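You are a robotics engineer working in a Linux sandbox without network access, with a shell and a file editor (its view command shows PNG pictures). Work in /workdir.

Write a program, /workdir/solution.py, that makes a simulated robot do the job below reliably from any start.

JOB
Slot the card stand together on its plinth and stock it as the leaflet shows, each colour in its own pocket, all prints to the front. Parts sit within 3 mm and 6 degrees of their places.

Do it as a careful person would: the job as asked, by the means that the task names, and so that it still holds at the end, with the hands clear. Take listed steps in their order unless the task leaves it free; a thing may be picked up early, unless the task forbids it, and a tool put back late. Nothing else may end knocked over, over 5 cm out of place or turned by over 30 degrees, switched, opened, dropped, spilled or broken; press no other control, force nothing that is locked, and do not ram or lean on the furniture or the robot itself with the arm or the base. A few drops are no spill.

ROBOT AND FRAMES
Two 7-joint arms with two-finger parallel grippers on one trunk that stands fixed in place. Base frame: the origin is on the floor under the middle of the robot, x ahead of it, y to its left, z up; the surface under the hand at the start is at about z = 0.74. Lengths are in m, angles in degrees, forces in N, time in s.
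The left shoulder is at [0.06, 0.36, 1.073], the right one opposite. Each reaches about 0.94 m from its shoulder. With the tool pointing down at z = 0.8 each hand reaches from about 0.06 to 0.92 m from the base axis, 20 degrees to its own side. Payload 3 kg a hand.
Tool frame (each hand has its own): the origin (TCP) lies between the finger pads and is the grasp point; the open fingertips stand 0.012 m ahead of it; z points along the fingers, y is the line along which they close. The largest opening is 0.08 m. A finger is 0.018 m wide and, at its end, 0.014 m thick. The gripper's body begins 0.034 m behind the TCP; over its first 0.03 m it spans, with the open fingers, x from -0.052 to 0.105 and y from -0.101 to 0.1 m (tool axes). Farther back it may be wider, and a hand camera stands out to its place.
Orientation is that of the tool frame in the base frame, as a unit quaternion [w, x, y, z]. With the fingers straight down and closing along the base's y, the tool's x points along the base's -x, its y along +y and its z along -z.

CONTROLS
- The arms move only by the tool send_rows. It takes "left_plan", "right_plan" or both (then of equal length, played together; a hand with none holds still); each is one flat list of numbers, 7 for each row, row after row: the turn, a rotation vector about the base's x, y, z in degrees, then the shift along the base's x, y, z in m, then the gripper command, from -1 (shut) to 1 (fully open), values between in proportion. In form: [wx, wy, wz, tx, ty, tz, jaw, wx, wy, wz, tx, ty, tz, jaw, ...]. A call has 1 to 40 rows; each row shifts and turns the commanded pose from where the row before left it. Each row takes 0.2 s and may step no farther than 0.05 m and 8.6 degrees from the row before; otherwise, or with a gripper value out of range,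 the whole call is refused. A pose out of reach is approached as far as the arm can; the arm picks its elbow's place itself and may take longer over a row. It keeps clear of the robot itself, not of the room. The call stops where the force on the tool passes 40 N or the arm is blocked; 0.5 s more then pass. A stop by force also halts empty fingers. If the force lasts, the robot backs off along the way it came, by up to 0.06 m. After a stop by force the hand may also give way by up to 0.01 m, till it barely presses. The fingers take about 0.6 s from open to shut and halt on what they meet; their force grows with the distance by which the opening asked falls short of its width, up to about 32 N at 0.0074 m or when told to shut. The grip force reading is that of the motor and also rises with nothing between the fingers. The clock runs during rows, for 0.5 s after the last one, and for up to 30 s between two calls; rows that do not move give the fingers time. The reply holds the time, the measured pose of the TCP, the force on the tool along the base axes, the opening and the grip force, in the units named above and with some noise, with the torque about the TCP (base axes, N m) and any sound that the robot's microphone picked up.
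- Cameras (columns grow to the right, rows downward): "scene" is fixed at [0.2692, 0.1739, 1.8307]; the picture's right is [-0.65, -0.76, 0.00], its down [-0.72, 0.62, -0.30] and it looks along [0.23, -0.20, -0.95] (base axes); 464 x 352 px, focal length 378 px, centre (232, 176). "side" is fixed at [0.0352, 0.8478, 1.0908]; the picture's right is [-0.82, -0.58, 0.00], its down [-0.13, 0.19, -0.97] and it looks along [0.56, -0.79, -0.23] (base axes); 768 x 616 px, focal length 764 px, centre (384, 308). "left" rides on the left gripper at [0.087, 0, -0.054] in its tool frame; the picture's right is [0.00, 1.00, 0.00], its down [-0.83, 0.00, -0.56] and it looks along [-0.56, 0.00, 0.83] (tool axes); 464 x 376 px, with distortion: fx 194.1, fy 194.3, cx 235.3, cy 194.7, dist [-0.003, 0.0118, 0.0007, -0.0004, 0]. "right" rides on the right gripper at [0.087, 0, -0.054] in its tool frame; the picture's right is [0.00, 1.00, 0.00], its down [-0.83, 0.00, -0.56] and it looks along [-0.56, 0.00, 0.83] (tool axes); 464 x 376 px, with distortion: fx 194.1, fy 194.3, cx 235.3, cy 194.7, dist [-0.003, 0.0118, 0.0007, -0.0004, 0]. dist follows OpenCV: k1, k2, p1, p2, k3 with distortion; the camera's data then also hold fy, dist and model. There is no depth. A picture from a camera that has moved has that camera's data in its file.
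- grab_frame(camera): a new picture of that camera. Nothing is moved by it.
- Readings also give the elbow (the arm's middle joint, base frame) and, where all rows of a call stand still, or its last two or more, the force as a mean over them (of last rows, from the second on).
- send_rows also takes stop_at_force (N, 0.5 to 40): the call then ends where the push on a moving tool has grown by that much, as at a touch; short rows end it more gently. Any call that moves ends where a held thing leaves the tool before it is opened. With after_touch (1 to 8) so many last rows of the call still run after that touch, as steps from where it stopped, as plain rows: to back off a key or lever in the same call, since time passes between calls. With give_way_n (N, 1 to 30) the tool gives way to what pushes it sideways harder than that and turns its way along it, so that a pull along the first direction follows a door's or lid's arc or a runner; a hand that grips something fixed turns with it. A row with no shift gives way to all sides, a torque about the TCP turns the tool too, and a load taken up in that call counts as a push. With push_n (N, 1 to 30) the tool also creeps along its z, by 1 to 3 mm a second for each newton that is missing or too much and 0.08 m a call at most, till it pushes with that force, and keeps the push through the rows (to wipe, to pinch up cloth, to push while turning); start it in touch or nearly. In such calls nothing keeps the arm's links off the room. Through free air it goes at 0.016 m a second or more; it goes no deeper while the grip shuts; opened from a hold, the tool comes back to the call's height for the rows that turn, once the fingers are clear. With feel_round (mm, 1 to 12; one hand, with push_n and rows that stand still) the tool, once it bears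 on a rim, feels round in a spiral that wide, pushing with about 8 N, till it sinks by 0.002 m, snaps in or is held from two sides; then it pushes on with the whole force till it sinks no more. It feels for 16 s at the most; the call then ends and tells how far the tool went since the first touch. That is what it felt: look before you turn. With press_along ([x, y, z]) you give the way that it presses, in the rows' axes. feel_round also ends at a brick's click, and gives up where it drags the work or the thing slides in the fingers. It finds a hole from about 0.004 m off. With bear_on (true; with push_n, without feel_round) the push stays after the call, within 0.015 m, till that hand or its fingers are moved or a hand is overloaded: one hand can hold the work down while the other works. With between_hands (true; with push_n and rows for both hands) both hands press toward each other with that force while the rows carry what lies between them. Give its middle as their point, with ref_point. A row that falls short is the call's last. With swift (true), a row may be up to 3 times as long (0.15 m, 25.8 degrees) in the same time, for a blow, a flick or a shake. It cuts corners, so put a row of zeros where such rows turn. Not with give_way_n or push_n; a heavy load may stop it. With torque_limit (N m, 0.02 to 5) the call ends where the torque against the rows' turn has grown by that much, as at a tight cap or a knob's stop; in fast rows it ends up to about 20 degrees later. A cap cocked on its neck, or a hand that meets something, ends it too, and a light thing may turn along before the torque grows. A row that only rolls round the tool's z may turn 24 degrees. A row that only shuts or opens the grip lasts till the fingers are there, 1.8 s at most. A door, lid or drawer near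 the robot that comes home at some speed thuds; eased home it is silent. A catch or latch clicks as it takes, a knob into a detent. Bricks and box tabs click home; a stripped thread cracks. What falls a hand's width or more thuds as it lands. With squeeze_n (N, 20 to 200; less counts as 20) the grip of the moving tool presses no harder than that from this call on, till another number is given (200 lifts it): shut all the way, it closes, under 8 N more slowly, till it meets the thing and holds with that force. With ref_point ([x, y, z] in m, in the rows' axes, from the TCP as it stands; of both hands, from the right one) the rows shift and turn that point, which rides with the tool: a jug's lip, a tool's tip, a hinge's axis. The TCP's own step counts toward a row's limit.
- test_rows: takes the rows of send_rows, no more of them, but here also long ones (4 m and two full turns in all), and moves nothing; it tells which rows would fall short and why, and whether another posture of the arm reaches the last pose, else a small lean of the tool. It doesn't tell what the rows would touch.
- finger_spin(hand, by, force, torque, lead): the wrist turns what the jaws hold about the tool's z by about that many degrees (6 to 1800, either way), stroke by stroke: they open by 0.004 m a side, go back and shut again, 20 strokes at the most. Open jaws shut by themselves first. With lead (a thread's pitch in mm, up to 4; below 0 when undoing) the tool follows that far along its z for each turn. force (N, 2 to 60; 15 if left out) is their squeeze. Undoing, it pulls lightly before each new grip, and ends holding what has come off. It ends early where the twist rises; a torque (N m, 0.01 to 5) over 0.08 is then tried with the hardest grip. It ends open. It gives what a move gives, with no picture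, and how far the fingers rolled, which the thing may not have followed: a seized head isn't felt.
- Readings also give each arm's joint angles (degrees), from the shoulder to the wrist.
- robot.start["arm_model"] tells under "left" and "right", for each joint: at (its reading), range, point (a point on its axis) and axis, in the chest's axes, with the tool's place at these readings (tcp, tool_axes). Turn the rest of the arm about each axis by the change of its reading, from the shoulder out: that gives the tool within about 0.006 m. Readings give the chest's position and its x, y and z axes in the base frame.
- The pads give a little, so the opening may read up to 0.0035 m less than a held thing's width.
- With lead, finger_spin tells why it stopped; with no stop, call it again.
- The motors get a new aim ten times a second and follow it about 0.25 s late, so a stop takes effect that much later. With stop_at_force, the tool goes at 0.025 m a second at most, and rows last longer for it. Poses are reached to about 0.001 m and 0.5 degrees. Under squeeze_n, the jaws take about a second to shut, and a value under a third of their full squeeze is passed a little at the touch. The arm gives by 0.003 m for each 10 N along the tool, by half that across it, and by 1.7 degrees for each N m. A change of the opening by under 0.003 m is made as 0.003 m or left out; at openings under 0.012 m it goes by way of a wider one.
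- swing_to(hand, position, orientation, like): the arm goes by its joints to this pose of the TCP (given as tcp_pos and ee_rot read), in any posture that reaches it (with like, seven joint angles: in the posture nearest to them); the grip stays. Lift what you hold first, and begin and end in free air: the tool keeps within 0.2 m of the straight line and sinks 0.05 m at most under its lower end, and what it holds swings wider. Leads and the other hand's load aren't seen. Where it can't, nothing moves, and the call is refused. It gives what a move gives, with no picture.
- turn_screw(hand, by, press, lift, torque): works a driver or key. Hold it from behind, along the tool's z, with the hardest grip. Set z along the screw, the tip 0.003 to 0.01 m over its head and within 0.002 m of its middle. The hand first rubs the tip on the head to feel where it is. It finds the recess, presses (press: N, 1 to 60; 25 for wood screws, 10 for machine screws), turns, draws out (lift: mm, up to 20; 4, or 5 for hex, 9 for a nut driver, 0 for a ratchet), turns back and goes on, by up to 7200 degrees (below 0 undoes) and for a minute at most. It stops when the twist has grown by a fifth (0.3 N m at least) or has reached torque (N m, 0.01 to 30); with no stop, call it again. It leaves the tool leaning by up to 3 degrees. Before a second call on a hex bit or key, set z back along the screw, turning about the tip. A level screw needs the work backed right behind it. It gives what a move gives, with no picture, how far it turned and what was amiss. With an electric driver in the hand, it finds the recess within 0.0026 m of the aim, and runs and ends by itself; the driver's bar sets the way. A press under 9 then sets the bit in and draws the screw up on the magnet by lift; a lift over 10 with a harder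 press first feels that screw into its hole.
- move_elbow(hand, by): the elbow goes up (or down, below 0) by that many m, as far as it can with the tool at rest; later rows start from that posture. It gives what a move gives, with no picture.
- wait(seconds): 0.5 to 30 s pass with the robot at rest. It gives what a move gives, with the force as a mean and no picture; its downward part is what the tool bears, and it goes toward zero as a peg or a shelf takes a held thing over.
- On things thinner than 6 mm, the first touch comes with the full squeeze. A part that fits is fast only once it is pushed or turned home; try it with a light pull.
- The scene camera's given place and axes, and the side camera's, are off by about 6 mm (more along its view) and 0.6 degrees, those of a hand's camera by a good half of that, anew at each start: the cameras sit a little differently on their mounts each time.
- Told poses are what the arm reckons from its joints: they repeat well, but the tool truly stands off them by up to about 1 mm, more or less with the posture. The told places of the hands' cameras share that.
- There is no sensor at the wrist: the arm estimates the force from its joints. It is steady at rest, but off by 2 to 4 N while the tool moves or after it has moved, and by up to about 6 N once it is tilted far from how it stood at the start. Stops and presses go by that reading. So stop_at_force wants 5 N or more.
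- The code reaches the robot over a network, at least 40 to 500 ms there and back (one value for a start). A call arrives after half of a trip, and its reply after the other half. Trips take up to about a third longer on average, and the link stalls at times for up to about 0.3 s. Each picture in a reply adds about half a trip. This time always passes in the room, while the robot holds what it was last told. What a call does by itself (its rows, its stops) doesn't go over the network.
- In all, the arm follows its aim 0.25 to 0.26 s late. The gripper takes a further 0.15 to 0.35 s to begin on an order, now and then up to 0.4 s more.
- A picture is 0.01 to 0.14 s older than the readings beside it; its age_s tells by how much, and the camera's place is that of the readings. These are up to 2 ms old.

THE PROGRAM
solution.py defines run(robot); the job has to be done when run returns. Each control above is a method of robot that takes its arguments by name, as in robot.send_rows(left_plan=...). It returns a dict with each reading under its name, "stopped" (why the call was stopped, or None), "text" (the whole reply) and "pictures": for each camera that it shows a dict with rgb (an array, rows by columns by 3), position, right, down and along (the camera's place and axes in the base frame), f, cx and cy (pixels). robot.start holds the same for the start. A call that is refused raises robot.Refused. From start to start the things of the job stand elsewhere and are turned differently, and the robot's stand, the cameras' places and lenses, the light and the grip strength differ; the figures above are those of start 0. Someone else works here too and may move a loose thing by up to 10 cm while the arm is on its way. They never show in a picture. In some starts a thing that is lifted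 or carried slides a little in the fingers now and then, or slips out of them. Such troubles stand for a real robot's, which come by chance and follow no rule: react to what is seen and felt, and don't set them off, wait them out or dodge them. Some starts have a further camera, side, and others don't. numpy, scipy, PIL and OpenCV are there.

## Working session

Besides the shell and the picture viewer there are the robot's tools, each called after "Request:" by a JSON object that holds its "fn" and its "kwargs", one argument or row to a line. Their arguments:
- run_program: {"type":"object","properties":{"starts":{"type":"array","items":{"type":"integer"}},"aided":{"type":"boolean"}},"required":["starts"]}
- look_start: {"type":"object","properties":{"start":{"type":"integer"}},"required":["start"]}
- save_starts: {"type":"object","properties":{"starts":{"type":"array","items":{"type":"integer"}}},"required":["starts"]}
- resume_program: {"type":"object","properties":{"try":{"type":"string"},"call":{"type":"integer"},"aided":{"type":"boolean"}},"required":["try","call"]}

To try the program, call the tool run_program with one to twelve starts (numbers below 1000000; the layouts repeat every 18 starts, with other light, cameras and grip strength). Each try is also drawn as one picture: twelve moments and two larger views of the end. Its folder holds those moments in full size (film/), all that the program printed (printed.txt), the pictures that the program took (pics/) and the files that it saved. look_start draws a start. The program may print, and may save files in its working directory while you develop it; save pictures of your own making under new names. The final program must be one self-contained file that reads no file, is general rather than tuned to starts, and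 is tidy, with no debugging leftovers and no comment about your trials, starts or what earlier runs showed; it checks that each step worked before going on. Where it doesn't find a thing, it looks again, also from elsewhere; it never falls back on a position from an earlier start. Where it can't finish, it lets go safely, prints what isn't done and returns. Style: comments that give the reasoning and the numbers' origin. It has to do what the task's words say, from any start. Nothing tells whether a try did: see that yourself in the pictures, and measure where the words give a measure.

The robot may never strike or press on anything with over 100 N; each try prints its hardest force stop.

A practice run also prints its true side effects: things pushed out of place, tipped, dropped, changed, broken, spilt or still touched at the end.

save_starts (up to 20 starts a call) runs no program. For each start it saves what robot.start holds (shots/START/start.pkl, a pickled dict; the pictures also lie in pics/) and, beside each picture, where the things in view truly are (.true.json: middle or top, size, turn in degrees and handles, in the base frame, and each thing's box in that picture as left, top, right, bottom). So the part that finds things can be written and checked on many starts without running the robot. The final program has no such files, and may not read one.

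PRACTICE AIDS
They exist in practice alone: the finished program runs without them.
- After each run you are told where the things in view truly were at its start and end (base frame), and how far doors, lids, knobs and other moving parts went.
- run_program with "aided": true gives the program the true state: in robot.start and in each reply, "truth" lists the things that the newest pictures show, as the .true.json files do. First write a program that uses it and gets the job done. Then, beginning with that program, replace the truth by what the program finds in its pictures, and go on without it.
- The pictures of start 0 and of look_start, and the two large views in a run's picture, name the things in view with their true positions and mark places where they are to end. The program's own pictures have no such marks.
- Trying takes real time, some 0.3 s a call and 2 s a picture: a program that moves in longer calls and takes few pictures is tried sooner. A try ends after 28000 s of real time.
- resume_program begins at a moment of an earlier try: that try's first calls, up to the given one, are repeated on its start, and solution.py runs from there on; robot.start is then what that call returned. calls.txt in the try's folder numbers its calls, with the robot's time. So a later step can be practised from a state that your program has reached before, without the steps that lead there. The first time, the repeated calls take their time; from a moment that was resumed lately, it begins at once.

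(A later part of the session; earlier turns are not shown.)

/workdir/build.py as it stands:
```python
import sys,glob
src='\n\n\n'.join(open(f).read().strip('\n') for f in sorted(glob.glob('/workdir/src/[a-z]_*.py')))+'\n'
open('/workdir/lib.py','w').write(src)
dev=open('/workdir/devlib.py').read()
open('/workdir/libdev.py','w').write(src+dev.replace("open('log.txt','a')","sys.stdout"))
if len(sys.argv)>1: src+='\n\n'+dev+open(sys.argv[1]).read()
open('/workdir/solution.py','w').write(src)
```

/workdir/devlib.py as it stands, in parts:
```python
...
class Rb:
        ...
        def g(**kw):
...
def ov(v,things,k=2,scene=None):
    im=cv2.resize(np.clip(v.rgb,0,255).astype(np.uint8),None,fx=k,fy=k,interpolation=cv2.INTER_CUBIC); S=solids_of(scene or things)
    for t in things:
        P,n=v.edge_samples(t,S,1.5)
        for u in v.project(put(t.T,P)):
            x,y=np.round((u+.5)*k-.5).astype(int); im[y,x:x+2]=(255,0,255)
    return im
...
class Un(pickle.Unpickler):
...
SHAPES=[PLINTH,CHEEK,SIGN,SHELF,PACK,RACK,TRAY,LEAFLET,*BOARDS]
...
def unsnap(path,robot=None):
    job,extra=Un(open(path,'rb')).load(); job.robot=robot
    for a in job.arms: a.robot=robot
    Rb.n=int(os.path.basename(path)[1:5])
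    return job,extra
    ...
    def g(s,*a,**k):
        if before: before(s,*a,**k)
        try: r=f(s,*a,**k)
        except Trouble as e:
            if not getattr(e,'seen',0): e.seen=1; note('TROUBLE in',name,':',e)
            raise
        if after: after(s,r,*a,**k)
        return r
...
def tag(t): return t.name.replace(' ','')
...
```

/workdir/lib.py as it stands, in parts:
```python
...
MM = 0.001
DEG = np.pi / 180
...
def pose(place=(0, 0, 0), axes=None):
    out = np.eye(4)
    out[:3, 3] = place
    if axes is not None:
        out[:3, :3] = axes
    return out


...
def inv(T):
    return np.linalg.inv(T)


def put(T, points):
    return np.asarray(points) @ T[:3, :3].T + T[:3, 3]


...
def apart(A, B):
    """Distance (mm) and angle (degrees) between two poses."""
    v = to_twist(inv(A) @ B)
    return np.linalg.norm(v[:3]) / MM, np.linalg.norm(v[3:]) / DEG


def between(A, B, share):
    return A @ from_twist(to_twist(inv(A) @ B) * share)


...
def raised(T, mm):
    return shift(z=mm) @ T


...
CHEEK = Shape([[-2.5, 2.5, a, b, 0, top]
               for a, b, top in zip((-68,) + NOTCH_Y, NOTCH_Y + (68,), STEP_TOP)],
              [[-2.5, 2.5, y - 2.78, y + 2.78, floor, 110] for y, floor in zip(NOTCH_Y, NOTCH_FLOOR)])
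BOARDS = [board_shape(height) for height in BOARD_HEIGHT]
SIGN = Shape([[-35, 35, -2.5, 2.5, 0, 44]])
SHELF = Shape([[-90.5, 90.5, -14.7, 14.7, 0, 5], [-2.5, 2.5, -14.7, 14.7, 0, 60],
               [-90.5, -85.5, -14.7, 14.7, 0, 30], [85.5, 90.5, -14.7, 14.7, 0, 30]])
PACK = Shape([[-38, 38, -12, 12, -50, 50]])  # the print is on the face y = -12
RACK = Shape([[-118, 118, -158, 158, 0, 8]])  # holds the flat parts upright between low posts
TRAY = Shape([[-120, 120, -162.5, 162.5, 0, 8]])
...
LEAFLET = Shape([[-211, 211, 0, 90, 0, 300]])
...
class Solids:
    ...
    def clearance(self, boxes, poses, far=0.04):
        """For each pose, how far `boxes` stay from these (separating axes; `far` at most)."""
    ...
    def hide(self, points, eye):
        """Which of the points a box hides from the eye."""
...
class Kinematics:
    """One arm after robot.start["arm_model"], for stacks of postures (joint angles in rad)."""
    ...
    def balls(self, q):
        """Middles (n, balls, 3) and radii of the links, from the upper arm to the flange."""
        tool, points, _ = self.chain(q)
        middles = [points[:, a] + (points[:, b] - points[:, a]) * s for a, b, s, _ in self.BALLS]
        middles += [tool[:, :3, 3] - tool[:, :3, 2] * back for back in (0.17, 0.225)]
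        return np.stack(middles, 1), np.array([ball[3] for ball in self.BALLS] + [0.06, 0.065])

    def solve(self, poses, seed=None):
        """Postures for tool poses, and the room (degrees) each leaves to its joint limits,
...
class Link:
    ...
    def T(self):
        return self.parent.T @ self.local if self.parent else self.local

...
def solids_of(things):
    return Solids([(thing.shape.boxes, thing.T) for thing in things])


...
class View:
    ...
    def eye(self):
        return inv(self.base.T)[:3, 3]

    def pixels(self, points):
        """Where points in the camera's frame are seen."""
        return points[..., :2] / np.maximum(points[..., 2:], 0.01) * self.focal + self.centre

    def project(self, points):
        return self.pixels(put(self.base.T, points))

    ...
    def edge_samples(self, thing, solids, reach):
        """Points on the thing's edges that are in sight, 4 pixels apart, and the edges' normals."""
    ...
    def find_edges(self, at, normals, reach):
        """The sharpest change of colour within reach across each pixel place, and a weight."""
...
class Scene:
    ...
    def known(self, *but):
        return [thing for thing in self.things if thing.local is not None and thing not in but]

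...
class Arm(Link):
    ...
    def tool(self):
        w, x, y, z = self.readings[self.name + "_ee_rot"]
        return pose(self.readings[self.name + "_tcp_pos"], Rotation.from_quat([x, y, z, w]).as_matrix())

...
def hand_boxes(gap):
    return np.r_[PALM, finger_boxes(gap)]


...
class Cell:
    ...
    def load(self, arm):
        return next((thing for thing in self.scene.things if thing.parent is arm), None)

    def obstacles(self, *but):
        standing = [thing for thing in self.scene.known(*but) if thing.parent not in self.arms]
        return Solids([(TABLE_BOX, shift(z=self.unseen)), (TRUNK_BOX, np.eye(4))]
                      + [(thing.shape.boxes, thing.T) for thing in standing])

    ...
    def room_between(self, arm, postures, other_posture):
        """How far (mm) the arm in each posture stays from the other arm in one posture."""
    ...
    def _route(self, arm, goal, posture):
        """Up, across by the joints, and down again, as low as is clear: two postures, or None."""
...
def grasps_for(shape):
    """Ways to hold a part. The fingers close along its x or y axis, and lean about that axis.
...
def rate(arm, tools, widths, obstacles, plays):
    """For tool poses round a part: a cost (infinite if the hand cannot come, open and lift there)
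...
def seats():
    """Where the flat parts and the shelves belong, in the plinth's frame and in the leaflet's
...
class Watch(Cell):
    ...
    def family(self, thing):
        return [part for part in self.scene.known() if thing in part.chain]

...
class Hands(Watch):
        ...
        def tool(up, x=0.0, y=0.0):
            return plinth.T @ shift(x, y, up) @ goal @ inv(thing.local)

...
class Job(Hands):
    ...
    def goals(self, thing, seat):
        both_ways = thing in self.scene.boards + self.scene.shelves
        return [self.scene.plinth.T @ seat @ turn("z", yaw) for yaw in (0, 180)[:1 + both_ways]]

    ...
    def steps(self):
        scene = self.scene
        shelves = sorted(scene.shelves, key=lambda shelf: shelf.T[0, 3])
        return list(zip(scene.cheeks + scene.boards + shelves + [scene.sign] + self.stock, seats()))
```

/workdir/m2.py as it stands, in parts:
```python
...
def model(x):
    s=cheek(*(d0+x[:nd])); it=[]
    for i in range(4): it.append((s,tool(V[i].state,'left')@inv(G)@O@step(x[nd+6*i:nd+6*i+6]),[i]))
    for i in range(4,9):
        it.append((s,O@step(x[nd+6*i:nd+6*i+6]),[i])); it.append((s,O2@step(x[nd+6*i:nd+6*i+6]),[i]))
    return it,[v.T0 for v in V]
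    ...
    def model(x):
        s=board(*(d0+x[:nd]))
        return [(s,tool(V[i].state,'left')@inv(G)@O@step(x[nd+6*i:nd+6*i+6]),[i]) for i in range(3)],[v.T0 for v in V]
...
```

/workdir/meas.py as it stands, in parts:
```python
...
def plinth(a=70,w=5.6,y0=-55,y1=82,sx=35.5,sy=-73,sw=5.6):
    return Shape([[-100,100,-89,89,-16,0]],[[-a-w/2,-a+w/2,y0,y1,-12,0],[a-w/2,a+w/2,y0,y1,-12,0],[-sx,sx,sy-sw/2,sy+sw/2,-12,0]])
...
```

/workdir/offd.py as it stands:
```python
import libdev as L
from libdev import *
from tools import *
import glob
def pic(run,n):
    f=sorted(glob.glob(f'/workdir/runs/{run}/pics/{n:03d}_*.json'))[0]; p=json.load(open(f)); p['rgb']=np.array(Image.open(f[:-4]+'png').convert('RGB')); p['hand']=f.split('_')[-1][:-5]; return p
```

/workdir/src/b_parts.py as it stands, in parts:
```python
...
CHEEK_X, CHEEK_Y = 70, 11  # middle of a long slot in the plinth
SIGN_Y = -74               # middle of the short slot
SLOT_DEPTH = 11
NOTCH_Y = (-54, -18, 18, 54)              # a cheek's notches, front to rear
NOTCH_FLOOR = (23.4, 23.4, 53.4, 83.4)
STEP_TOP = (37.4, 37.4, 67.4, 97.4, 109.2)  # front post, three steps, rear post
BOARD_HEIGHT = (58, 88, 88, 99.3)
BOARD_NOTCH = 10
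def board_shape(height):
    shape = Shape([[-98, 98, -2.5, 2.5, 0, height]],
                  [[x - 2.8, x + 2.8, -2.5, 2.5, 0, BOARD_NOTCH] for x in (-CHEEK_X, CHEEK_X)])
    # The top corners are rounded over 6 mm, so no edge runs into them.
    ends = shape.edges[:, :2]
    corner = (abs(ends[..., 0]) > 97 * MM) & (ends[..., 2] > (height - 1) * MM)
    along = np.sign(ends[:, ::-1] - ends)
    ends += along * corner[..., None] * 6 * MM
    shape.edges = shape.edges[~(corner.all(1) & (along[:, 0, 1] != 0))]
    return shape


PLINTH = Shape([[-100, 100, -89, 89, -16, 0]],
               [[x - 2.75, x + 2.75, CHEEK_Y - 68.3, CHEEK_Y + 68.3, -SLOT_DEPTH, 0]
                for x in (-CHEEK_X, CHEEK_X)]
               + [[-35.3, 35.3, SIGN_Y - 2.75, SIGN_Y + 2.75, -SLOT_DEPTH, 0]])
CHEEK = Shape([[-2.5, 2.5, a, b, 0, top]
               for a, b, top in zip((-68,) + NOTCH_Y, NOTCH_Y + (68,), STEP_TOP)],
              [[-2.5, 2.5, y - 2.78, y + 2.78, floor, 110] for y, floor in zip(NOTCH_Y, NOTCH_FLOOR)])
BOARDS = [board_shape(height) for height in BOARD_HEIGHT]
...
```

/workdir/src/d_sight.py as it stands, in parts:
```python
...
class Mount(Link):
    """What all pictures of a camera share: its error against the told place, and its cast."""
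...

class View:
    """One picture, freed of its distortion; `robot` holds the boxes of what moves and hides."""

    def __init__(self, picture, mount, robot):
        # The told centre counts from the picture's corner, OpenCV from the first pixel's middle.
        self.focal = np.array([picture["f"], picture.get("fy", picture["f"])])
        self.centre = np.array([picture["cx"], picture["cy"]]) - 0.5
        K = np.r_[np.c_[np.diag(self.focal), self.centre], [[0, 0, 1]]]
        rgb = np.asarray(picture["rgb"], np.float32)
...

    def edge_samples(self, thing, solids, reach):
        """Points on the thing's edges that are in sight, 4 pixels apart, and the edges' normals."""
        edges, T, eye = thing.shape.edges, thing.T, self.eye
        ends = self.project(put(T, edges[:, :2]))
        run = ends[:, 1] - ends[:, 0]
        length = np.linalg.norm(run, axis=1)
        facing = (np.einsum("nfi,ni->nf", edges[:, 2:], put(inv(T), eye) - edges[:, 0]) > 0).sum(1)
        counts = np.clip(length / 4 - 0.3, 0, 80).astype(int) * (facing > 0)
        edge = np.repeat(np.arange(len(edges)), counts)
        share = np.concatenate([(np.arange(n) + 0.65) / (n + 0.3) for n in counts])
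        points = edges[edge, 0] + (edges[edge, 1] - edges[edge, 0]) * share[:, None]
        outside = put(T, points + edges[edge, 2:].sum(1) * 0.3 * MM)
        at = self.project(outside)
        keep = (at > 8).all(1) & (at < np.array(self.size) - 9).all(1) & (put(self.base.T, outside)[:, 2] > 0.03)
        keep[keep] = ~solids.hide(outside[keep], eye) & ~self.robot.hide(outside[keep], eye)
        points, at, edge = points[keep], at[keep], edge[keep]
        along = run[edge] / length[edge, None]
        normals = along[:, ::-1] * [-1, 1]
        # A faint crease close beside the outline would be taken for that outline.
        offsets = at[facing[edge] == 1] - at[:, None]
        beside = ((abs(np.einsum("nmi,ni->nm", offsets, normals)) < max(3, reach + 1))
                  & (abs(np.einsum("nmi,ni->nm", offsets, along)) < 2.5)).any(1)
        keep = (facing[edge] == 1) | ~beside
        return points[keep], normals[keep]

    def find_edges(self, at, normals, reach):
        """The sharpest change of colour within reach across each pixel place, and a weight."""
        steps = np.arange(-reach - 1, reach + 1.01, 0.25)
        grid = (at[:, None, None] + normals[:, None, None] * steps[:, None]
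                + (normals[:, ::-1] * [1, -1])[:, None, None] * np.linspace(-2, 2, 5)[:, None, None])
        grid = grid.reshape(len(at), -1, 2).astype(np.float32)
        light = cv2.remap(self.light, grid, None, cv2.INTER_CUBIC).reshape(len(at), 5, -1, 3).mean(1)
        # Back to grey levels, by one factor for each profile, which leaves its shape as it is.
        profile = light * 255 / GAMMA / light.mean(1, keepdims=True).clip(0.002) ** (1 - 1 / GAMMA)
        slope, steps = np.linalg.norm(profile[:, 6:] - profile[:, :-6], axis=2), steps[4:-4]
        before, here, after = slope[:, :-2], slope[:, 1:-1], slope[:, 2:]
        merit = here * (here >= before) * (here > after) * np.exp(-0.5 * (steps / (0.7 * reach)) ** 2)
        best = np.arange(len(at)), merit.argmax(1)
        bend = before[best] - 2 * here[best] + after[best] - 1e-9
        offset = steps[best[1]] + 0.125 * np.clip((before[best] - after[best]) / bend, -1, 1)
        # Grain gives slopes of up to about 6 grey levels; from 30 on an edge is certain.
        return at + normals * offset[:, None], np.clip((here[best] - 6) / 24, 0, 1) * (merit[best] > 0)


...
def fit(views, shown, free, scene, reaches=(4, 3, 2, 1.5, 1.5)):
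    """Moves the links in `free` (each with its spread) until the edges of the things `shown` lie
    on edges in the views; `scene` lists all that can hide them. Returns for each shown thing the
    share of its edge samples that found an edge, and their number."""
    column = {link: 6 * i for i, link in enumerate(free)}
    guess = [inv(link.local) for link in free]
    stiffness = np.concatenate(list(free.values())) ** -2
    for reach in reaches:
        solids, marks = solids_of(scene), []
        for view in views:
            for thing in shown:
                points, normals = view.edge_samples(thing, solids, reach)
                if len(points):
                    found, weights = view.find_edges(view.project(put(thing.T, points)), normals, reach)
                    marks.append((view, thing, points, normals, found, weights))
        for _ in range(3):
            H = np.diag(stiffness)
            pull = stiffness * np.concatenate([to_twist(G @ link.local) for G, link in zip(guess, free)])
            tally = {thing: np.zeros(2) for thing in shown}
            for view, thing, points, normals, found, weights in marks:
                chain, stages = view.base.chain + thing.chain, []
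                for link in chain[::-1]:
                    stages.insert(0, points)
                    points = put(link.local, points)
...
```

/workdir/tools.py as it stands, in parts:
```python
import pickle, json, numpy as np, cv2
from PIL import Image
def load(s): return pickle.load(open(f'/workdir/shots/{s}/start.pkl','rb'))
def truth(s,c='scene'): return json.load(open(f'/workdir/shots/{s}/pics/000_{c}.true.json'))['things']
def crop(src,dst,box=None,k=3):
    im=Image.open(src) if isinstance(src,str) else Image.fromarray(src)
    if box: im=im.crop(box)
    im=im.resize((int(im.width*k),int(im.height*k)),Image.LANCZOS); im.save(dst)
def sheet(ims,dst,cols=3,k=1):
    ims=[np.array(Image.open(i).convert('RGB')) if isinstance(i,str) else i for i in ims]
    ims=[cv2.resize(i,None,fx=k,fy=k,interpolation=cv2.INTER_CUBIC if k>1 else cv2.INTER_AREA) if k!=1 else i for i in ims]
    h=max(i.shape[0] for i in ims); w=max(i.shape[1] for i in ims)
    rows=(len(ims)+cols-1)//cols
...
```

View /workdir/v/a.png

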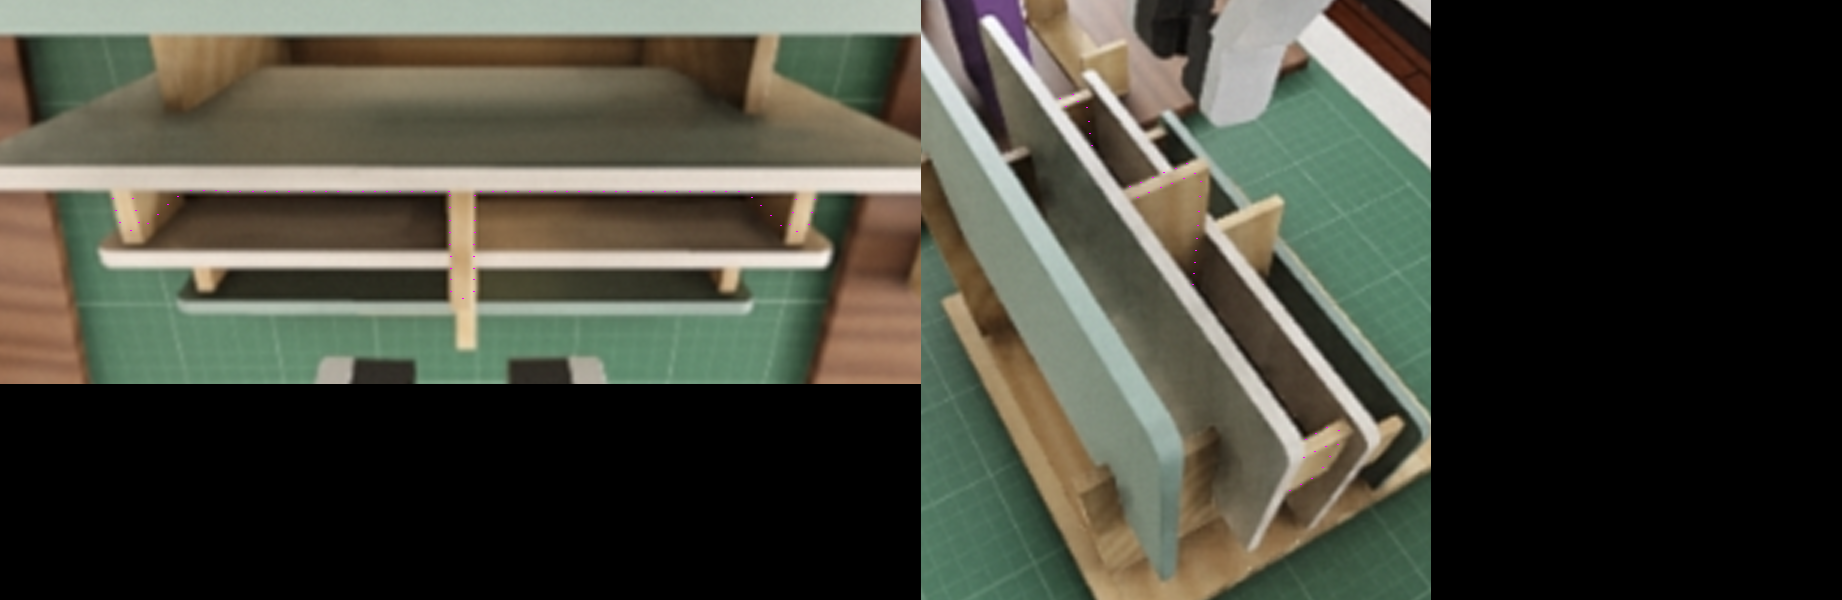

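```bash
cd /workdir; ls runs/016_start6/s01[45]* runs/016_start7/s0{44,54}*; cat > t2.py <<'E'
from offd import *
J,_=unsnap('runs/016_start6/s0147_rec.pkl')
r,l=J.right,J.left
print(r.joints/DEG,l.joints/DEG)
q=r.model.solve([raised(r.tool,z) for z in range(120,-130,-20)],r.joints)[0]
print(J.room_between(r,q,l.joints))
b1,rad=r.model.balls(q[7]); b2,_=l.model.balls(l.joints)
print(((np.linalg.norm(b1[0][:,None]-b2[0],axis=2)-rad[:,None]-rad)*1e3).round())
print(r.tool[:3,:3],l.tool[:3,3])
J,_=unsnap('runs/016_start7/s0547_rec.pkl')
r,l=J.right,J.left; print(l.tool[:3,3],l.joints/DEG,r.joints/DEG)
t=J.load(r); g=raised(J.held.goal,81)@inv(t.local); q,re=r.model.solve(g); print(q/DEG,re,J.room_between(r,q,l.joints))
ro=J._route(r,g,q[0]); print(J.room_between(r,ro[1],l.joints),ro[2][:3,3])
J,_=unsnap('runs/016_start7/s0441_adv_pricesign.pkl'); S=J.scene; t=S.sign; G=J.goals(t,seats()[9])[0]; ob=J.obstacles(t)
gs=grasps_for(SIGN); H=np.array([g.T for g in gs]); W=np.array([g.width for g in gs])
for arm in J.arms:
    a=rate(arm,t.T@H,W,ob,(18,10,6))[0]; b=rate(arm,G@H,W,ob,(10,6))[0]
    print(arm.name,[(round(np.degrees(np.arctan2(g.T[1,2],-g.T[2,2]))),round(44-g.T[2,3]*1e3),int(g.T[0,1]),round(x,1),round(y,1)) for g,x,y in zip(gs,a.tolist(),b.tolist()) if min(x,y)<np.inf and y<np.inf])
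    print([(round(np.degrees(np.arctan2(g.T[1,2],-g.T[2,2]))),round(44-g.T[2,3]*1e3),int(g.T[0,1]),round(x,1)) for g,x,y in zip(gs,a.tolist(),b.tolist()) if x<np.inf])
E
python t2.py
```

```text
runs/016_start6/s0147_rec.pkl
runs/016_start6/s0148_adv_board2.pkl
runs/016_start6/s0150_rec.pkl
runs/016_start6/s0151_adv_board2.pkl
runs/016_start6/s0153_rec.pkl
runs/016_start6/s0154_adv_board2.pkl
runs/016_start6/s0156_rec.pkl
runs/016_start6/s0157_adv_board2.pkl
runs/016_start7/s0441_adv_pricesign.pkl
runs/016_start7/s0441_m_shelf2.pkl
runs/016_start7/s0447_i_bluepack.pkl
runs/016_start7/s0547_rec.pkl
runs/016_start7/s0548_adv_pinkpack.pkl
[ 29.3 -30.4   5.  149.4  10.7  31.4 -13.5] [ 33.6  21.7   0.6 114.   -0.4  44.5 -51.8]
[40.   40.   40.   40.   40.   40.   39.31 34.22 31.16 31.65 35.66 38.52 38.68]
[[585. 578. 579. 540. 521. 511. 511. 520. 533. 582. 570.]
 [612. 599. 594. 560. 549. 546. 552. 566. 582. 635. 617.]
 [646. 627. 617. 588. 585. 587. 598. 617. 635. 691. 670.]
 [591. 567. 551. 520. 516. 518. 530. 550. 571. 628. 603.]
 [531. 507. 491. 452. 439. 436. 443. 460. 479. 535. 510.]
 [485. 461. 446. 399. 377. 368. 370. 384. 402. 457. 432.]
 [446. 422. 408. 353. 321. 304. 300. 310. 325. 379. 353.]
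 [415. 392. 379. 315. 271. 245. 233. 236. 249. 301. 275.]
 [398. 376. 365. 294. 240. 205. 186. 183. 193. 242. 216.]
 [415. 388. 372. 293. 227. 182. 150. 138. 144. 189. 155.]
 [421. 389. 367. 292. 236. 199. 178. 176. 186. 235. 197.]]
[[-0.66 -0.64  0.38]
 [-0.56  0.76  0.32]
 [-0.5   0.   -0.87]] [0.56 0.02 0.91]
[0.58 0.16 0.88] [  18.4   18.     2.1  125.     0.2   37.4 -129.5] [ -3.8  -4.1  -0.7 138.4  -0.1  45.7  79.9]
[[ 46.66   8.85   0.   123.33   0.16  47.88 -30.82]] [50.67] [8.15]
[40.   40.   40.   40.   40.   40.   40.   40.   40.   40.   40.   40.   40.   40.   40.   40.   40.   40.   40.   40.   40.   40.   40.   40.   40.   40.   40.   40.   40.   40.   40.   40.   40.
 40.   40.   40.   40.   40.   40.   40.   40.   40.   40.   40.   40.   40.   40.   40.   40.   40.   40.   40.   40.   40.   40.   40.   40.   39.06 35.68 33.41] [0.44 0.05 1.1 ]
left []
[(-15, 10, -1, 2.6), (-15, 10, 1, 2.6), (-25, 10, -1, 1.3), (-25, 10, 1, 1.3), (-35, 10, -1, 1.2), (-35, 10, 1, 1.4), (-45, 10, -1, 1.3), (-15, 6, -1, 2.6), (-15, 6, 1, 2.6), (-25, 6, -1, 1.3), (-25, 6, 1, 1.3), (-35, 6, -1, 1.2), (-35, 6, 1, 1.2), (-45, 6, -1, 1.3), (-15, 2, -1, 2.6), (-15, 2, 1, 2.6), (-25, 2, -1, 1.3), (-25, 2, 1, 1.3), (-35, 2, -1, 1.2), (-35, 2, 1, 1.2), (-45, 2, -1, 1.3)]
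right []
[]
```

```bash
cd /workdir; cat > t2.py <<'E'
from offd import *
J,_=unsnap('runs/016_start7/s0441_adv_pricesign.pkl'); S=J.scene; t=S.sign; G=J.goals(t,seats()[9])[0]; ob=J.obstacles(t)
gs=grasps_for(SIGN); H=np.array([g.T for g in gs]); W=np.array([g.width for g in gs])
print(J.left.model.low/DEG,J.left.model.high/DEG)
st=solids_of(J.family(S.plinth))
for g in gs:
    T=G@g.T; c=ob.clearance(hand_boxes(76),[T])[0]*1e3; c2=st.clearance(hand_boxes(76),[T])[0]*1e3
    if c2>-3:
        q,re=J.left.model.solve(T); q2,re2=J.right.model.solve(T)
        print(round(np.degrees(np.arctan2(g.T[1,2],-g.T[2,2]))),round(44-g.T[2,3]*1e3),int(g.T[0,1]),round(c,1),round(c2,1),q[0]/DEG,re,re2)
for p in S.packs: print(p.name,p.T[:3,3])
print(S.plinth.T[:3,3])
E
python t2.py
```

```text
[-164.  -99. -164.    6. -164.  -33. -209.] [164.  99. 164. 174. 164. 179. 119.]
25 10 -1 -15.6 4.5 [ 92.16  33.6  -40.6  149.43 -12.78 -14.14  60.2 ] [18.86] [22.04]
35 10 -1 -28.8 8.0 [104.19  43.38 -45.79 151.36   0.38 -23.96  59.55] [9.04] [24.82]
35 10 1 -45.9 6.7 [ 105.58   44.42  -48.06  151.32   -4.22  -23.99 -115.89] [9.01] [39.72]
45 10 -1 -42.0 8.2 [   4.24   31.33   43.52  143.25 -128.67   49.07  119.  ] [-1.] [-1.]
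45 10 1 -57.6 8.2 [  61.3    23.85  -10.16  139.62 -127.83   30.08  -15.19] [34.38] [40.04]
25 6 -1 -13.9 4.4 [ 93.    33.05 -42.04 149.56 -15.43 -13.67  62.26] [19.33] [21.53]
35 6 -1 -26.5 12.0 [104.96  42.87 -46.82 151.68  -0.53 -23.54  60.09] [9.46] [24.38]
35 6 1 -44.2 8.4 [ 106.53   44.1   -49.46  151.59   -6.02  -23.61 -114.52] [9.39] [39.4]
45 6 -1 -39.2 12.2 [   1.91   31.51   45.72  143.65 -128.39   49.6   119.  ] [-1.] [-1.]
45 6 1 -55.6 12.2 [  59.62   23.01   -8.66  140.03 -127.35   30.35  -16.39] [33.97] [39.73]
15 2 -1 -2.5 -2.5 [ 64.78  23.32 -20.67 145.33 -34.66   0.35  68.57] [28.67] [21.37]
25 2 -1 -12.2 6.4 [ 93.87  32.55 -43.68 149.6  -18.87 -13.18  65.  ] [19.82] [20.9]
35 2 -1 -24.2 14.2 [105.81  42.41 -48.01 151.98  -1.74 -23.12  60.9 ] [9.88] [23.73]
35 2 1 -42.4 11.6 [ 107.41   43.73  -50.76  151.86   -7.63  -23.22 -113.35] [9.78] [39.09]
45 2 -1 -36.4 13.7 [   0.82   31.11   46.8   143.94 -127.96   49.49  119.  ] [-1.] [-1.]
45 2 1 -53.4 13.7 [  59.32   22.29   -8.48  140.35 -126.92   30.2   -17.13] [33.65] [39.43]
pink pack [ 0.54 -0.4   0.8 ]
red pack [ 0.74 -0.37  0.79]
yellow pack [ 0.59 -0.34  0.8 ]
green pack [ 0.53 -0.26  0.8 ]
blue pack [0.32 0.1  0.79]
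purple pack [0.58 0.16 0.79]
[ 0.46 -0.    0.76]
```

```bash
cd /workdir; cat > sizes.py <<'E'
# joint estimate of the shapes' planes from the dumped close views
from offd import *
import sys
L.note=lambda *a:None
names={id(s):n for s,n in zip(SHAPES,'PLINTH CHEEK SIGN SHELF PACK RACK TRAY LEAFLET B0 B1 B2 B3'.split())}
names[id(BOARDS[2])]='B1'
def samples(v,thing,solids):
    P,n=v.edge_samples(thing,solids,1.5)
    return P,n
ACC={}
def planes(shape):
    out=[]
    for e in shape.edges:
        for f in (2,3):
            a=int(np.argmax(abs(e[f]))); k=(a,round(e[0,a]*1e3,2),int(e[f,a]))
            if k not in out: out.append(k)
    return sorted(out)
def add(V,t,S,reach=1.5):
    solids=solids_of(S.known()); pl=planes(t.shape); E=t.shape.edges
    rows=[]
    for iv,v in enumerate(V):
        P,n=samples(v,t,solids)
        if len(P)<15: continue
        found,w=v.find_edges(v.project(put(t.T,P)),n,reach)
        C=v.base.T@t.T; X=put(C,P); miss=((v.pixels(X)-found)*n).sum(1)
        sc=n*v.focal/X[:,2:]; lev=np.c_[sc,-(sc*X[:,:2]).sum(1)/X[:,2]]; lo=lev@C[:3,:3]
        # edge of each sample
        d=E[:,1]-E[:,0]; u=np.clip(np.einsum('nmi,mi->nm',P[:,None]-E[:,0],d)/(d*d).sum(1),0,1)
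        ie=np.linalg.norm(P[:,None]-E[:,0]-u[...,None]*d,axis=2).argmin(1)
        Jp=np.zeros((len(P),len(pl)))
        for i,e in enumerate(E[ie]):
            for f in (2,3):
                a=int(np.argmax(abs(e[f]))); Jp[i,pl.index((a,round(e[0,a]*1e3,2),int(e[f,a])))]=lo[i,a]*1e-3
        Jv=np.zeros((len(P),3*len(V))); Jv[:,3*iv:3*iv+3]=lev*1e-3
        rows.append((np.c_[Jp,lo*1e-3,np.cross(P,lo)*DEG,Jv],miss,w/(1+(miss/.5)**2)))
    if not rows: return
    J=np.concatenate([r[0] for r in rows]); m=np.concatenate([r[1] for r in rows]); w=np.concatenate([r[2] for r in rows])/.7**2
    H=J.T@(J*w[:,None]); g=J.T@(w*m); k=len(pl)
    H[k:,k:]+=np.diag(np.r_[[1/9]*6,[1/.5**2]*(3*len(V))])
    A=H[:k,k:]@np.linalg.inv(H[k:,k:]); a=ACC.setdefault(names[id(t.shape)],[pl,0,0,0]); a[1]=a[1]+H[:k,:k]-A@H[k:,:k]; a[2]=a[2]+g[:k]-A@g[k:]; a[3]+=1
for f in sorted(sum([glob.glob(f'runs/{r}*/s*_[mi]_*.pkl') for r in sys.argv[1:]],[])):
    J,V=unsnap(f); S=J.scene; t=next(t for t in S.things if tag(t)==f.split('_')[-1][:-4])
    if t.parent is S.plinth and t.shape is SHELF: continue
    add(V,t,S)
    if '_m_' in f and (t.shape is CHEEK): add(V,S.plinth,S)
    if '_i_' in f and t.shape is CHEEK: add(V,S.sign,S)
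for n,(pl,H,g,c) in ACC.items():
    H=H+np.eye(len(pl))/1.5**2; d=np.linalg.solve(H,-g); print(n,c)
    for a in range(3): print('  ','xyz'[a],' '.join(f'{p[1]}{"+" if p[2]>0 else "-"}>{p[1]+x:.2f}({h**-.5:.2f})' for p,x,h in zip(pl,d,np.diag(H)) if p[0]==a))
E
time python sizes.py 015 016
```

```text
CHEEK 45
   x -2.5->-2.48(0.01) 2.5+>2.52(0.01)
   y -68.0->-67.99(0.07) -56.78+>-56.89(0.05) -51.22->-51.12(0.05) -20.78+>-20.89(0.07) -15.22->-15.05(0.06) 15.22+>15.09(0.09) 20.78->20.80(0.07) 51.22+>51.04(0.12) 56.78->56.76(0.10) 68.0+>68.01(0.07)
   z 0.0->0.59(0.14) 23.4+>22.55(0.76) 37.4+>37.21(0.10) 53.4+>53.55(0.37) 67.4+>67.28(0.07) 83.4+>83.40(0.24) 97.4+>97.36(0.07) 109.2+>109.31(0.12)
SIGN 4
   x -35.0->-34.81(0.50) 35.0+>34.72(0.52)
   y -2.5->-2.06(0.30) 2.5+>2.08(0.31)
   z 0.0->0.00(1.50) 44.0+>43.84(1.14)
PLINTH 34
   x -100.0->-99.97(0.04) -72.75+>-73.02(0.03) -67.25->-67.15(0.03) -35.3+>-35.41(0.29) 35.3->35.43(0.32) 67.25+>67.22(0.14) 72.75->72.74(0.06) 100.0+>100.04(0.05)
   y -89.0->-89.06(0.06) -76.75+>-76.87(0.08) -71.25->-71.30(0.06) -57.3+>-57.44(0.20) 79.3->79.79(0.30) 89.0+>89.09(0.08)
   z -16.0->-15.29(0.09) 0.0+>-0.16(0.09)
B0 16
   x -98.0->-97.79(0.52) -72.8+>-73.11(0.79) -67.2->-67.18(0.79) 67.2+>66.69(1.25) 72.8->73.20(1.15) 98.0+>97.92(0.57)
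   y -2.5->-2.47(0.04) 2.5+>2.41(0.04)
   z 0.0->0.02(0.50) 10.0->10.64(0.88) 58.0+>58.00(0.41)
B1 32
   x -98.0->-98.16(0.21) -72.8+>-72.86(0.56) -67.2->-67.02(0.56) 67.2+>67.31(0.49) 72.8->72.92(0.34) 98.0+>97.94(0.18)
   y -2.5->-2.39(0.02) 2.5+>2.54(0.02)
   z 0.0->0.06(0.18) 10.0->10.23(0.52) 88.0+>87.93(0.17)
B3 13
   x -98.0->-98.09(0.32) -72.8+>-73.25(1.08) -67.2->-67.15(0.76) 67.2+>67.28(0.55) 72.8->73.06(0.71) 98.0+>97.95(0.27)
   y -2.5->-2.41(0.03) 2.5+>2.46(0.03)
   z 0.0->0.01(0.29) 10.0->10.46(0.96) 99.3+>99.09(0.27)
SHELF 21
   x -90.5->-90.54(0.04) -85.5+>-85.68(0.04) -2.5->-2.48(0.03) 2.5+>2.56(0.03) 85.5->85.81(0.04) 90.5+>90.61(0.05)
   y -14.7->-14.62(0.03) 14.7+>14.66(0.03)
   z 0.0->0.36(0.06) 5.0+>4.72(0.04) 30.0+>29.97(0.04) 60.0+>59.98(0.08)
PACK 8
   x -38.0->-37.87(0.11) 38.0+>37.83(0.11)
   y -12.0->-11.89(0.06) 12.0+>11.93(0.06)
   z -50.0->-49.93(0.18) 50.0+>49.97(0.18)
real	0m10.288s
user	0m9.139s
sys	0m1.027s
```

```bash
cd /workdir; cp -r src src_bak1; python - <<'E'
def sub(p,*pairs):
    s=open(p).read()
    for a,b in pairs:
        assert a in s,(p,a[:60]); s=s.replace(a,b)
    open(p,'w').write(s)
sub('src/b_parts.py',
 ("(23.4, 23.4, 53.4, 83.4)","(23.3, 23.3, 53.3, 83.3)"),("(37.4, 37.4, 67.4, 97.4, 109.2)","(37.3, 37.3, 67.3, 97.3, 109.3)"),("88, 99.3)","88, 99.1)"),
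 ("x - 2.8, x + 2.8","x - SLOT, x + SLOT"),("x - 2.75, x + 2.75, CHEEK_Y - 68.3, CHEEK_Y + 68.3","x - SLOT, x + SLOT, CHEEK_Y - 68.4, CHEEK_Y + 68.4"),
 ("-35.3, 35.3, SIGN_Y - 2.75, SIGN_Y + 2.75","-35.4, 35.4, SIGN_Y - SLOT, SIGN_Y + SLOT"),("y - 2.78, y + 2.78","y - SLOT, y + SLOT"),
 ("SLOT_DEPTH = 11\n","SLOT, SLOT_DEPTH = 2.9, 11  # half the width of every slot and notch; the parts are 5 mm thick\n"))
s=open('src/d_sight.py').read()
a=s.index("    def edge_samples"); b=s.index("    def find_edges")
s=s[:a]+'''    def edge_samples(self, thing, solids):
        """Points on the thing's edges that are in sight, 4 pixels apart."""
        edges, T, eye = thing.shape.edges, thing.T, self.eye
        ends = self.project(put(T, edges[:, :2]))
        run = ends[:, 1] - ends[:, 0]
        length = np.linalg.norm(run, axis=1)
        facing = (np.einsum("nfi,ni->nf", edges[:, 2:], put(inv(T), eye) - edges[:, 0]) > 0).sum(1)
        counts = np.clip(length / 4 - 0.3, 0, 80).astype(int) * (facing > 0)
        edge = np.repeat(np.arange(len(edges)), counts)
        share = np.concatenate([(np.arange(n) + 0.65) / (n + 0.3) for n in counts])
        points = edges[edge, 0] + (edges[edge, 1] - edges[edge, 0]) * share[:, None]
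        outside = put(T, points + edges[edge, 2:].sum(1) * 0.3 * MM)
        at = self.project(outside)
        keep = (at > 8).all(1) & (at < np.array(self.size) - 9).all(1) & (put(self.base.T, outside)[:, 2] > 0.03)
        keep[keep] = ~solids.hide(outside[keep], eye) & ~self.robot.hide(outside[keep], eye)
        edge = edge[keep]
        return Samples(points[keep], at[keep], run[edge, ::-1] * [-1, 1] / length[edge, None], facing[edge] == 1)

    def distinct_samples(self, shown, scene, reach):
        """For each thing shown, the edge points and normals that no other edge runs close beside."""
        solids = solids_of(scene)
        seen = {thing: self.edge_samples(thing, solids) for thing in shown}
        if any(len(samples.at) for samples in seen.values()):
            seen.update({thing: self.edge_samples(thing, solids) for thing in scene if thing not in seen})
        for thing in shown:
            own, others = seen[thing], [samples for other, samples in seen.items() if other is not thing]
            # Of a thing's own edges its outline is the clearer, so only a crease gives way to that.
            doubtful = ~own.outline & beside(own, own.at[own.outline], own.normals[own.outline], max(3, reach + 1))
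            if others:
                doubtful |= beside(own, np.concatenate([samples.at for samples in others]),
                                   np.concatenate([samples.normals for samples in others]), min(3, reach + 1))
            if not doubtful.all():
                yield thing, own.points[~doubtful], own.normals[~doubtful]

'''+s[b:]
s=s.replace('''class View:''','''Samples = collections.namedtuple("Samples", "points at normals outline")


def beside(samples, at, normals, reach):
    """Which samples have one of these edge pixels within reach, running the same way."""
    across, along = [np.subtract((samples.at * way).sum(1)[:, None], way @ at.T)
                     for way in (samples.normals, samples.normals[:, ::-1] * [1, -1])]
    return ((abs(across) < reach) & (abs(along) < 2.5) & (abs(samples.normals @ normals.T) > 0.8)).any(1)


class View:''')
s=s.replace('''        solids, marks = solids_of(scene), []
        for view in views:
            for thing in shown:
                points, normals = view.edge_samples(thing, solids, reach)
                if len(points):
                    found, weights = view.find_edges(view.project(put(thing.T, points)), normals, reach)
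                    marks.append((view, thing, points, normals, found, weights))
''','''        marks = [(view, thing, points, normals, *view.find_edges(view.project(put(thing.T, points)), normals, reach))
                 for view in views for thing, points, normals in view.distinct_samples(shown, scene, reach)]
''')
open('src/d_sight.py','w').write(s)
sub('devlib.py',("P,n=v.edge_samples(t,S,1.5)","P=v.edge_samples(t,S).points"))
sub('off.py',("P,n=v.edge_samples(t,S,1.5)","P=v.edge_samples(t,S).points"))
sub('sizes.py',("P,n=v.edge_samples(thing,solids,1.5)\n    return P,n","s=v.edge_samples(thing,solids)\n    return s.points,s.normals"))
E
cat > src/f_arm.py <<'E'
# ---------------------------------------------------------------- moving one arm

class Trouble(Exception):
    """A step did not work out; the text says how."""


class NoWay(Trouble):
    """An arm cannot get somewhere; it has touched nothing in trying."""


class Arm(Link):
    """Keeps the commanded pose of one hand, since rows are steps from that pose."""

    parent = None

    def __init__(self, robot, name, readings):
        self.robot, self.name, self.readings = robot, name, readings
        chest = pose(readings["chest position"], np.array(readings["chest axes"]).T)
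        self.model = Kinematics(robot.start["arm_model"][name], chest)
        self.aim = self.tool
        self.opening = round(self.gap)  # asked, in mm
        self.width = 0                  # of the part that it took last, in mm
        self.mount = Mount()

    @property
    def tool(self):
        w, x, y, z = self.readings[self.name + "_ee_rot"]
        return pose(self.readings[self.name + "_tcp_pos"], Rotation.from_quat([x, y, z, w]).as_matrix())

    local = tool

    @property
    def joints(self):
        return np.array(self.readings[self.name + "_joint angles"]) * DEG

    @property
    def gap(self):
        return self.readings[self.name + "_finger_gap"] / MM

    @property
    def holds(self):
        """The pads give, so the opening reads up to 3.5 mm less than the part's width."""
        return -3.5 < self.gap - self.width < 2

    def rows(self, poses, **options):
        """One row for each pose. Returns whether a touch that was asked for ended them."""
        for first in range(0, len(poses), 40):
            plan, passed = [], [self.aim]
            for T in poses[first:first + 40]:
                # The robot rounds rows to four decimals; the aim follows the rounded steps.
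                spin = Rotation.from_matrix(T[:3, :3] @ self.aim[:3, :3].T).as_rotvec(degrees=True).round(4)
                step = (T[:3, 3] - self.aim[:3, 3]).round(4)
                self.aim = pose(self.aim[:3, 3] + step,
                                Rotation.from_rotvec(spin, degrees=True).as_matrix() @ self.aim[:3, :3])
                passed.append(self.aim)
                plan += [*spin, *step, min(self.opening / 40 - 1, 1)]
            reply = self.robot.send_rows(**{self.name + "_plan": [float(v) for v in plan]}, **options)
            self.readings.update(reply)
            why = reply["stopped"] or ""
            if "as much as was asked" in why:
                # After a touch the aim lies on the rows' line, after other stops at the tool.
                line = [between(A, B, s) for A, B in zip(passed, passed[1:]) for s in np.linspace(0, 1, 21)]
                self.aim = min(line, key=lambda T: np.hypot(*apart(T, self.tool))) if "line" in why else self.tool
                return True
            if why or any("out of reach" in key for key in reply):
                self.aim = self.tool
                raise self._trouble(why)
        return False

    def _trouble(self, why):
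        return Trouble(why.split(";")[0]) if why else NoWay(f"the {self.name} hand cannot get there")

    def line(self, *goals, step=30, **options):
        """Straight through the goals, at `step` mm and at most 8 degrees a row."""
        poses, here = [], self.aim
        for goal in goals:
            mm, degrees = apart(here, goal)
            count = int(max(mm / step, degrees / min(8, step))) + 1
            poses += [between(here, goal, (i + 1) / count) for i in range(count)]
            here = goal
        return self.rows(poses, **options)

    def jaws(self, opening, **options):
        self.opening = opening
        self.rows([self.aim], **options)

    def swing(self, goal, posture):
        """By the joints to a pose."""
        x, y, z, w = Rotation.from_matrix(goal[:3, :3]).as_quat()
        try:
            reply = self.robot.swing_to(hand=self.name, position=goal[:3, 3].tolist(),
                                        orientation=[float(v) for v in (w, x, y, z)],
                                        like=(posture / DEG).tolist())
        except self.robot.Refused:
            raise self._trouble(None) from None
        self.readings.update(reply)
        self.aim = goal
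        if reply["stopped"] or max(apart(goal, self.tool)) > 4:
            self.aim = self.tool
            raise self._trouble(reply["stopped"])
E
grep -h "stopped in row" runs/01[156]*/log.txt | sed 's/.*gap [0-9.]* //' | sed 's/row [0-9]*/row N/g' | cut -c1-420 | sort | uniq -c | sort -rn | head
```

```text
     16 stopped in row N (left hand): the force on the tool changed by as much as was asked; the commanded pose now lies on the row's line, as far along as t stopped in row N (left hand):the force on the tool changed by as much as was asked; the commanded pose now lies on the row's line, as far along as the tool got
     14 stopped in row N (left hand): the force on the tool changed by as much as was asked; the commanded pose now lies on the row's line, as far along as th stopped in row N (left hand):the force on the tool changed by as much as was asked; the commanded pose now lies on the row's line, as far along as the tool got
     10 stopped in row N (right hand): the force on the tool changed by as much as was asked; the commanded pose now lies on the row's line, as far along as  stopped in row N (right hand):the force on the tool changed by as much as was asked; the commanded pose now lies on the row's line, as far along as the tool got
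      2 stopped in row N (right hand): the force on the tool changed by as much as was asked; the commanded pose now lies on the row's line, as far along as t stopped in row N (right hand):the force on the tool changed by as much as was asked; the commanded pose now lies on the row's line, as far along as the tool got
      2 stopped in row N (left hand): the held thing left the tool; the commanded pose is now the measured one stopped in row N (left hand):the held thing left the tool; the commanded pose is now the measured one
      1 [211] TROUBLE in insert : the left arm was stopped on its way (stopped in row N (left hand): the held thing left the tool; the commanded pose is now the measured one)
      1 [145] TROUBLE in insert : the left arm was stopped on its way (stopped in row N (left hand): the held thing left the tool; the commanded pose is now the measured one)
      1 <run_path>.Trouble: the left arm was stopped on its way (stopped in row N (left hand): the held thing left the tool; the commanded pose is now the measured one)
```

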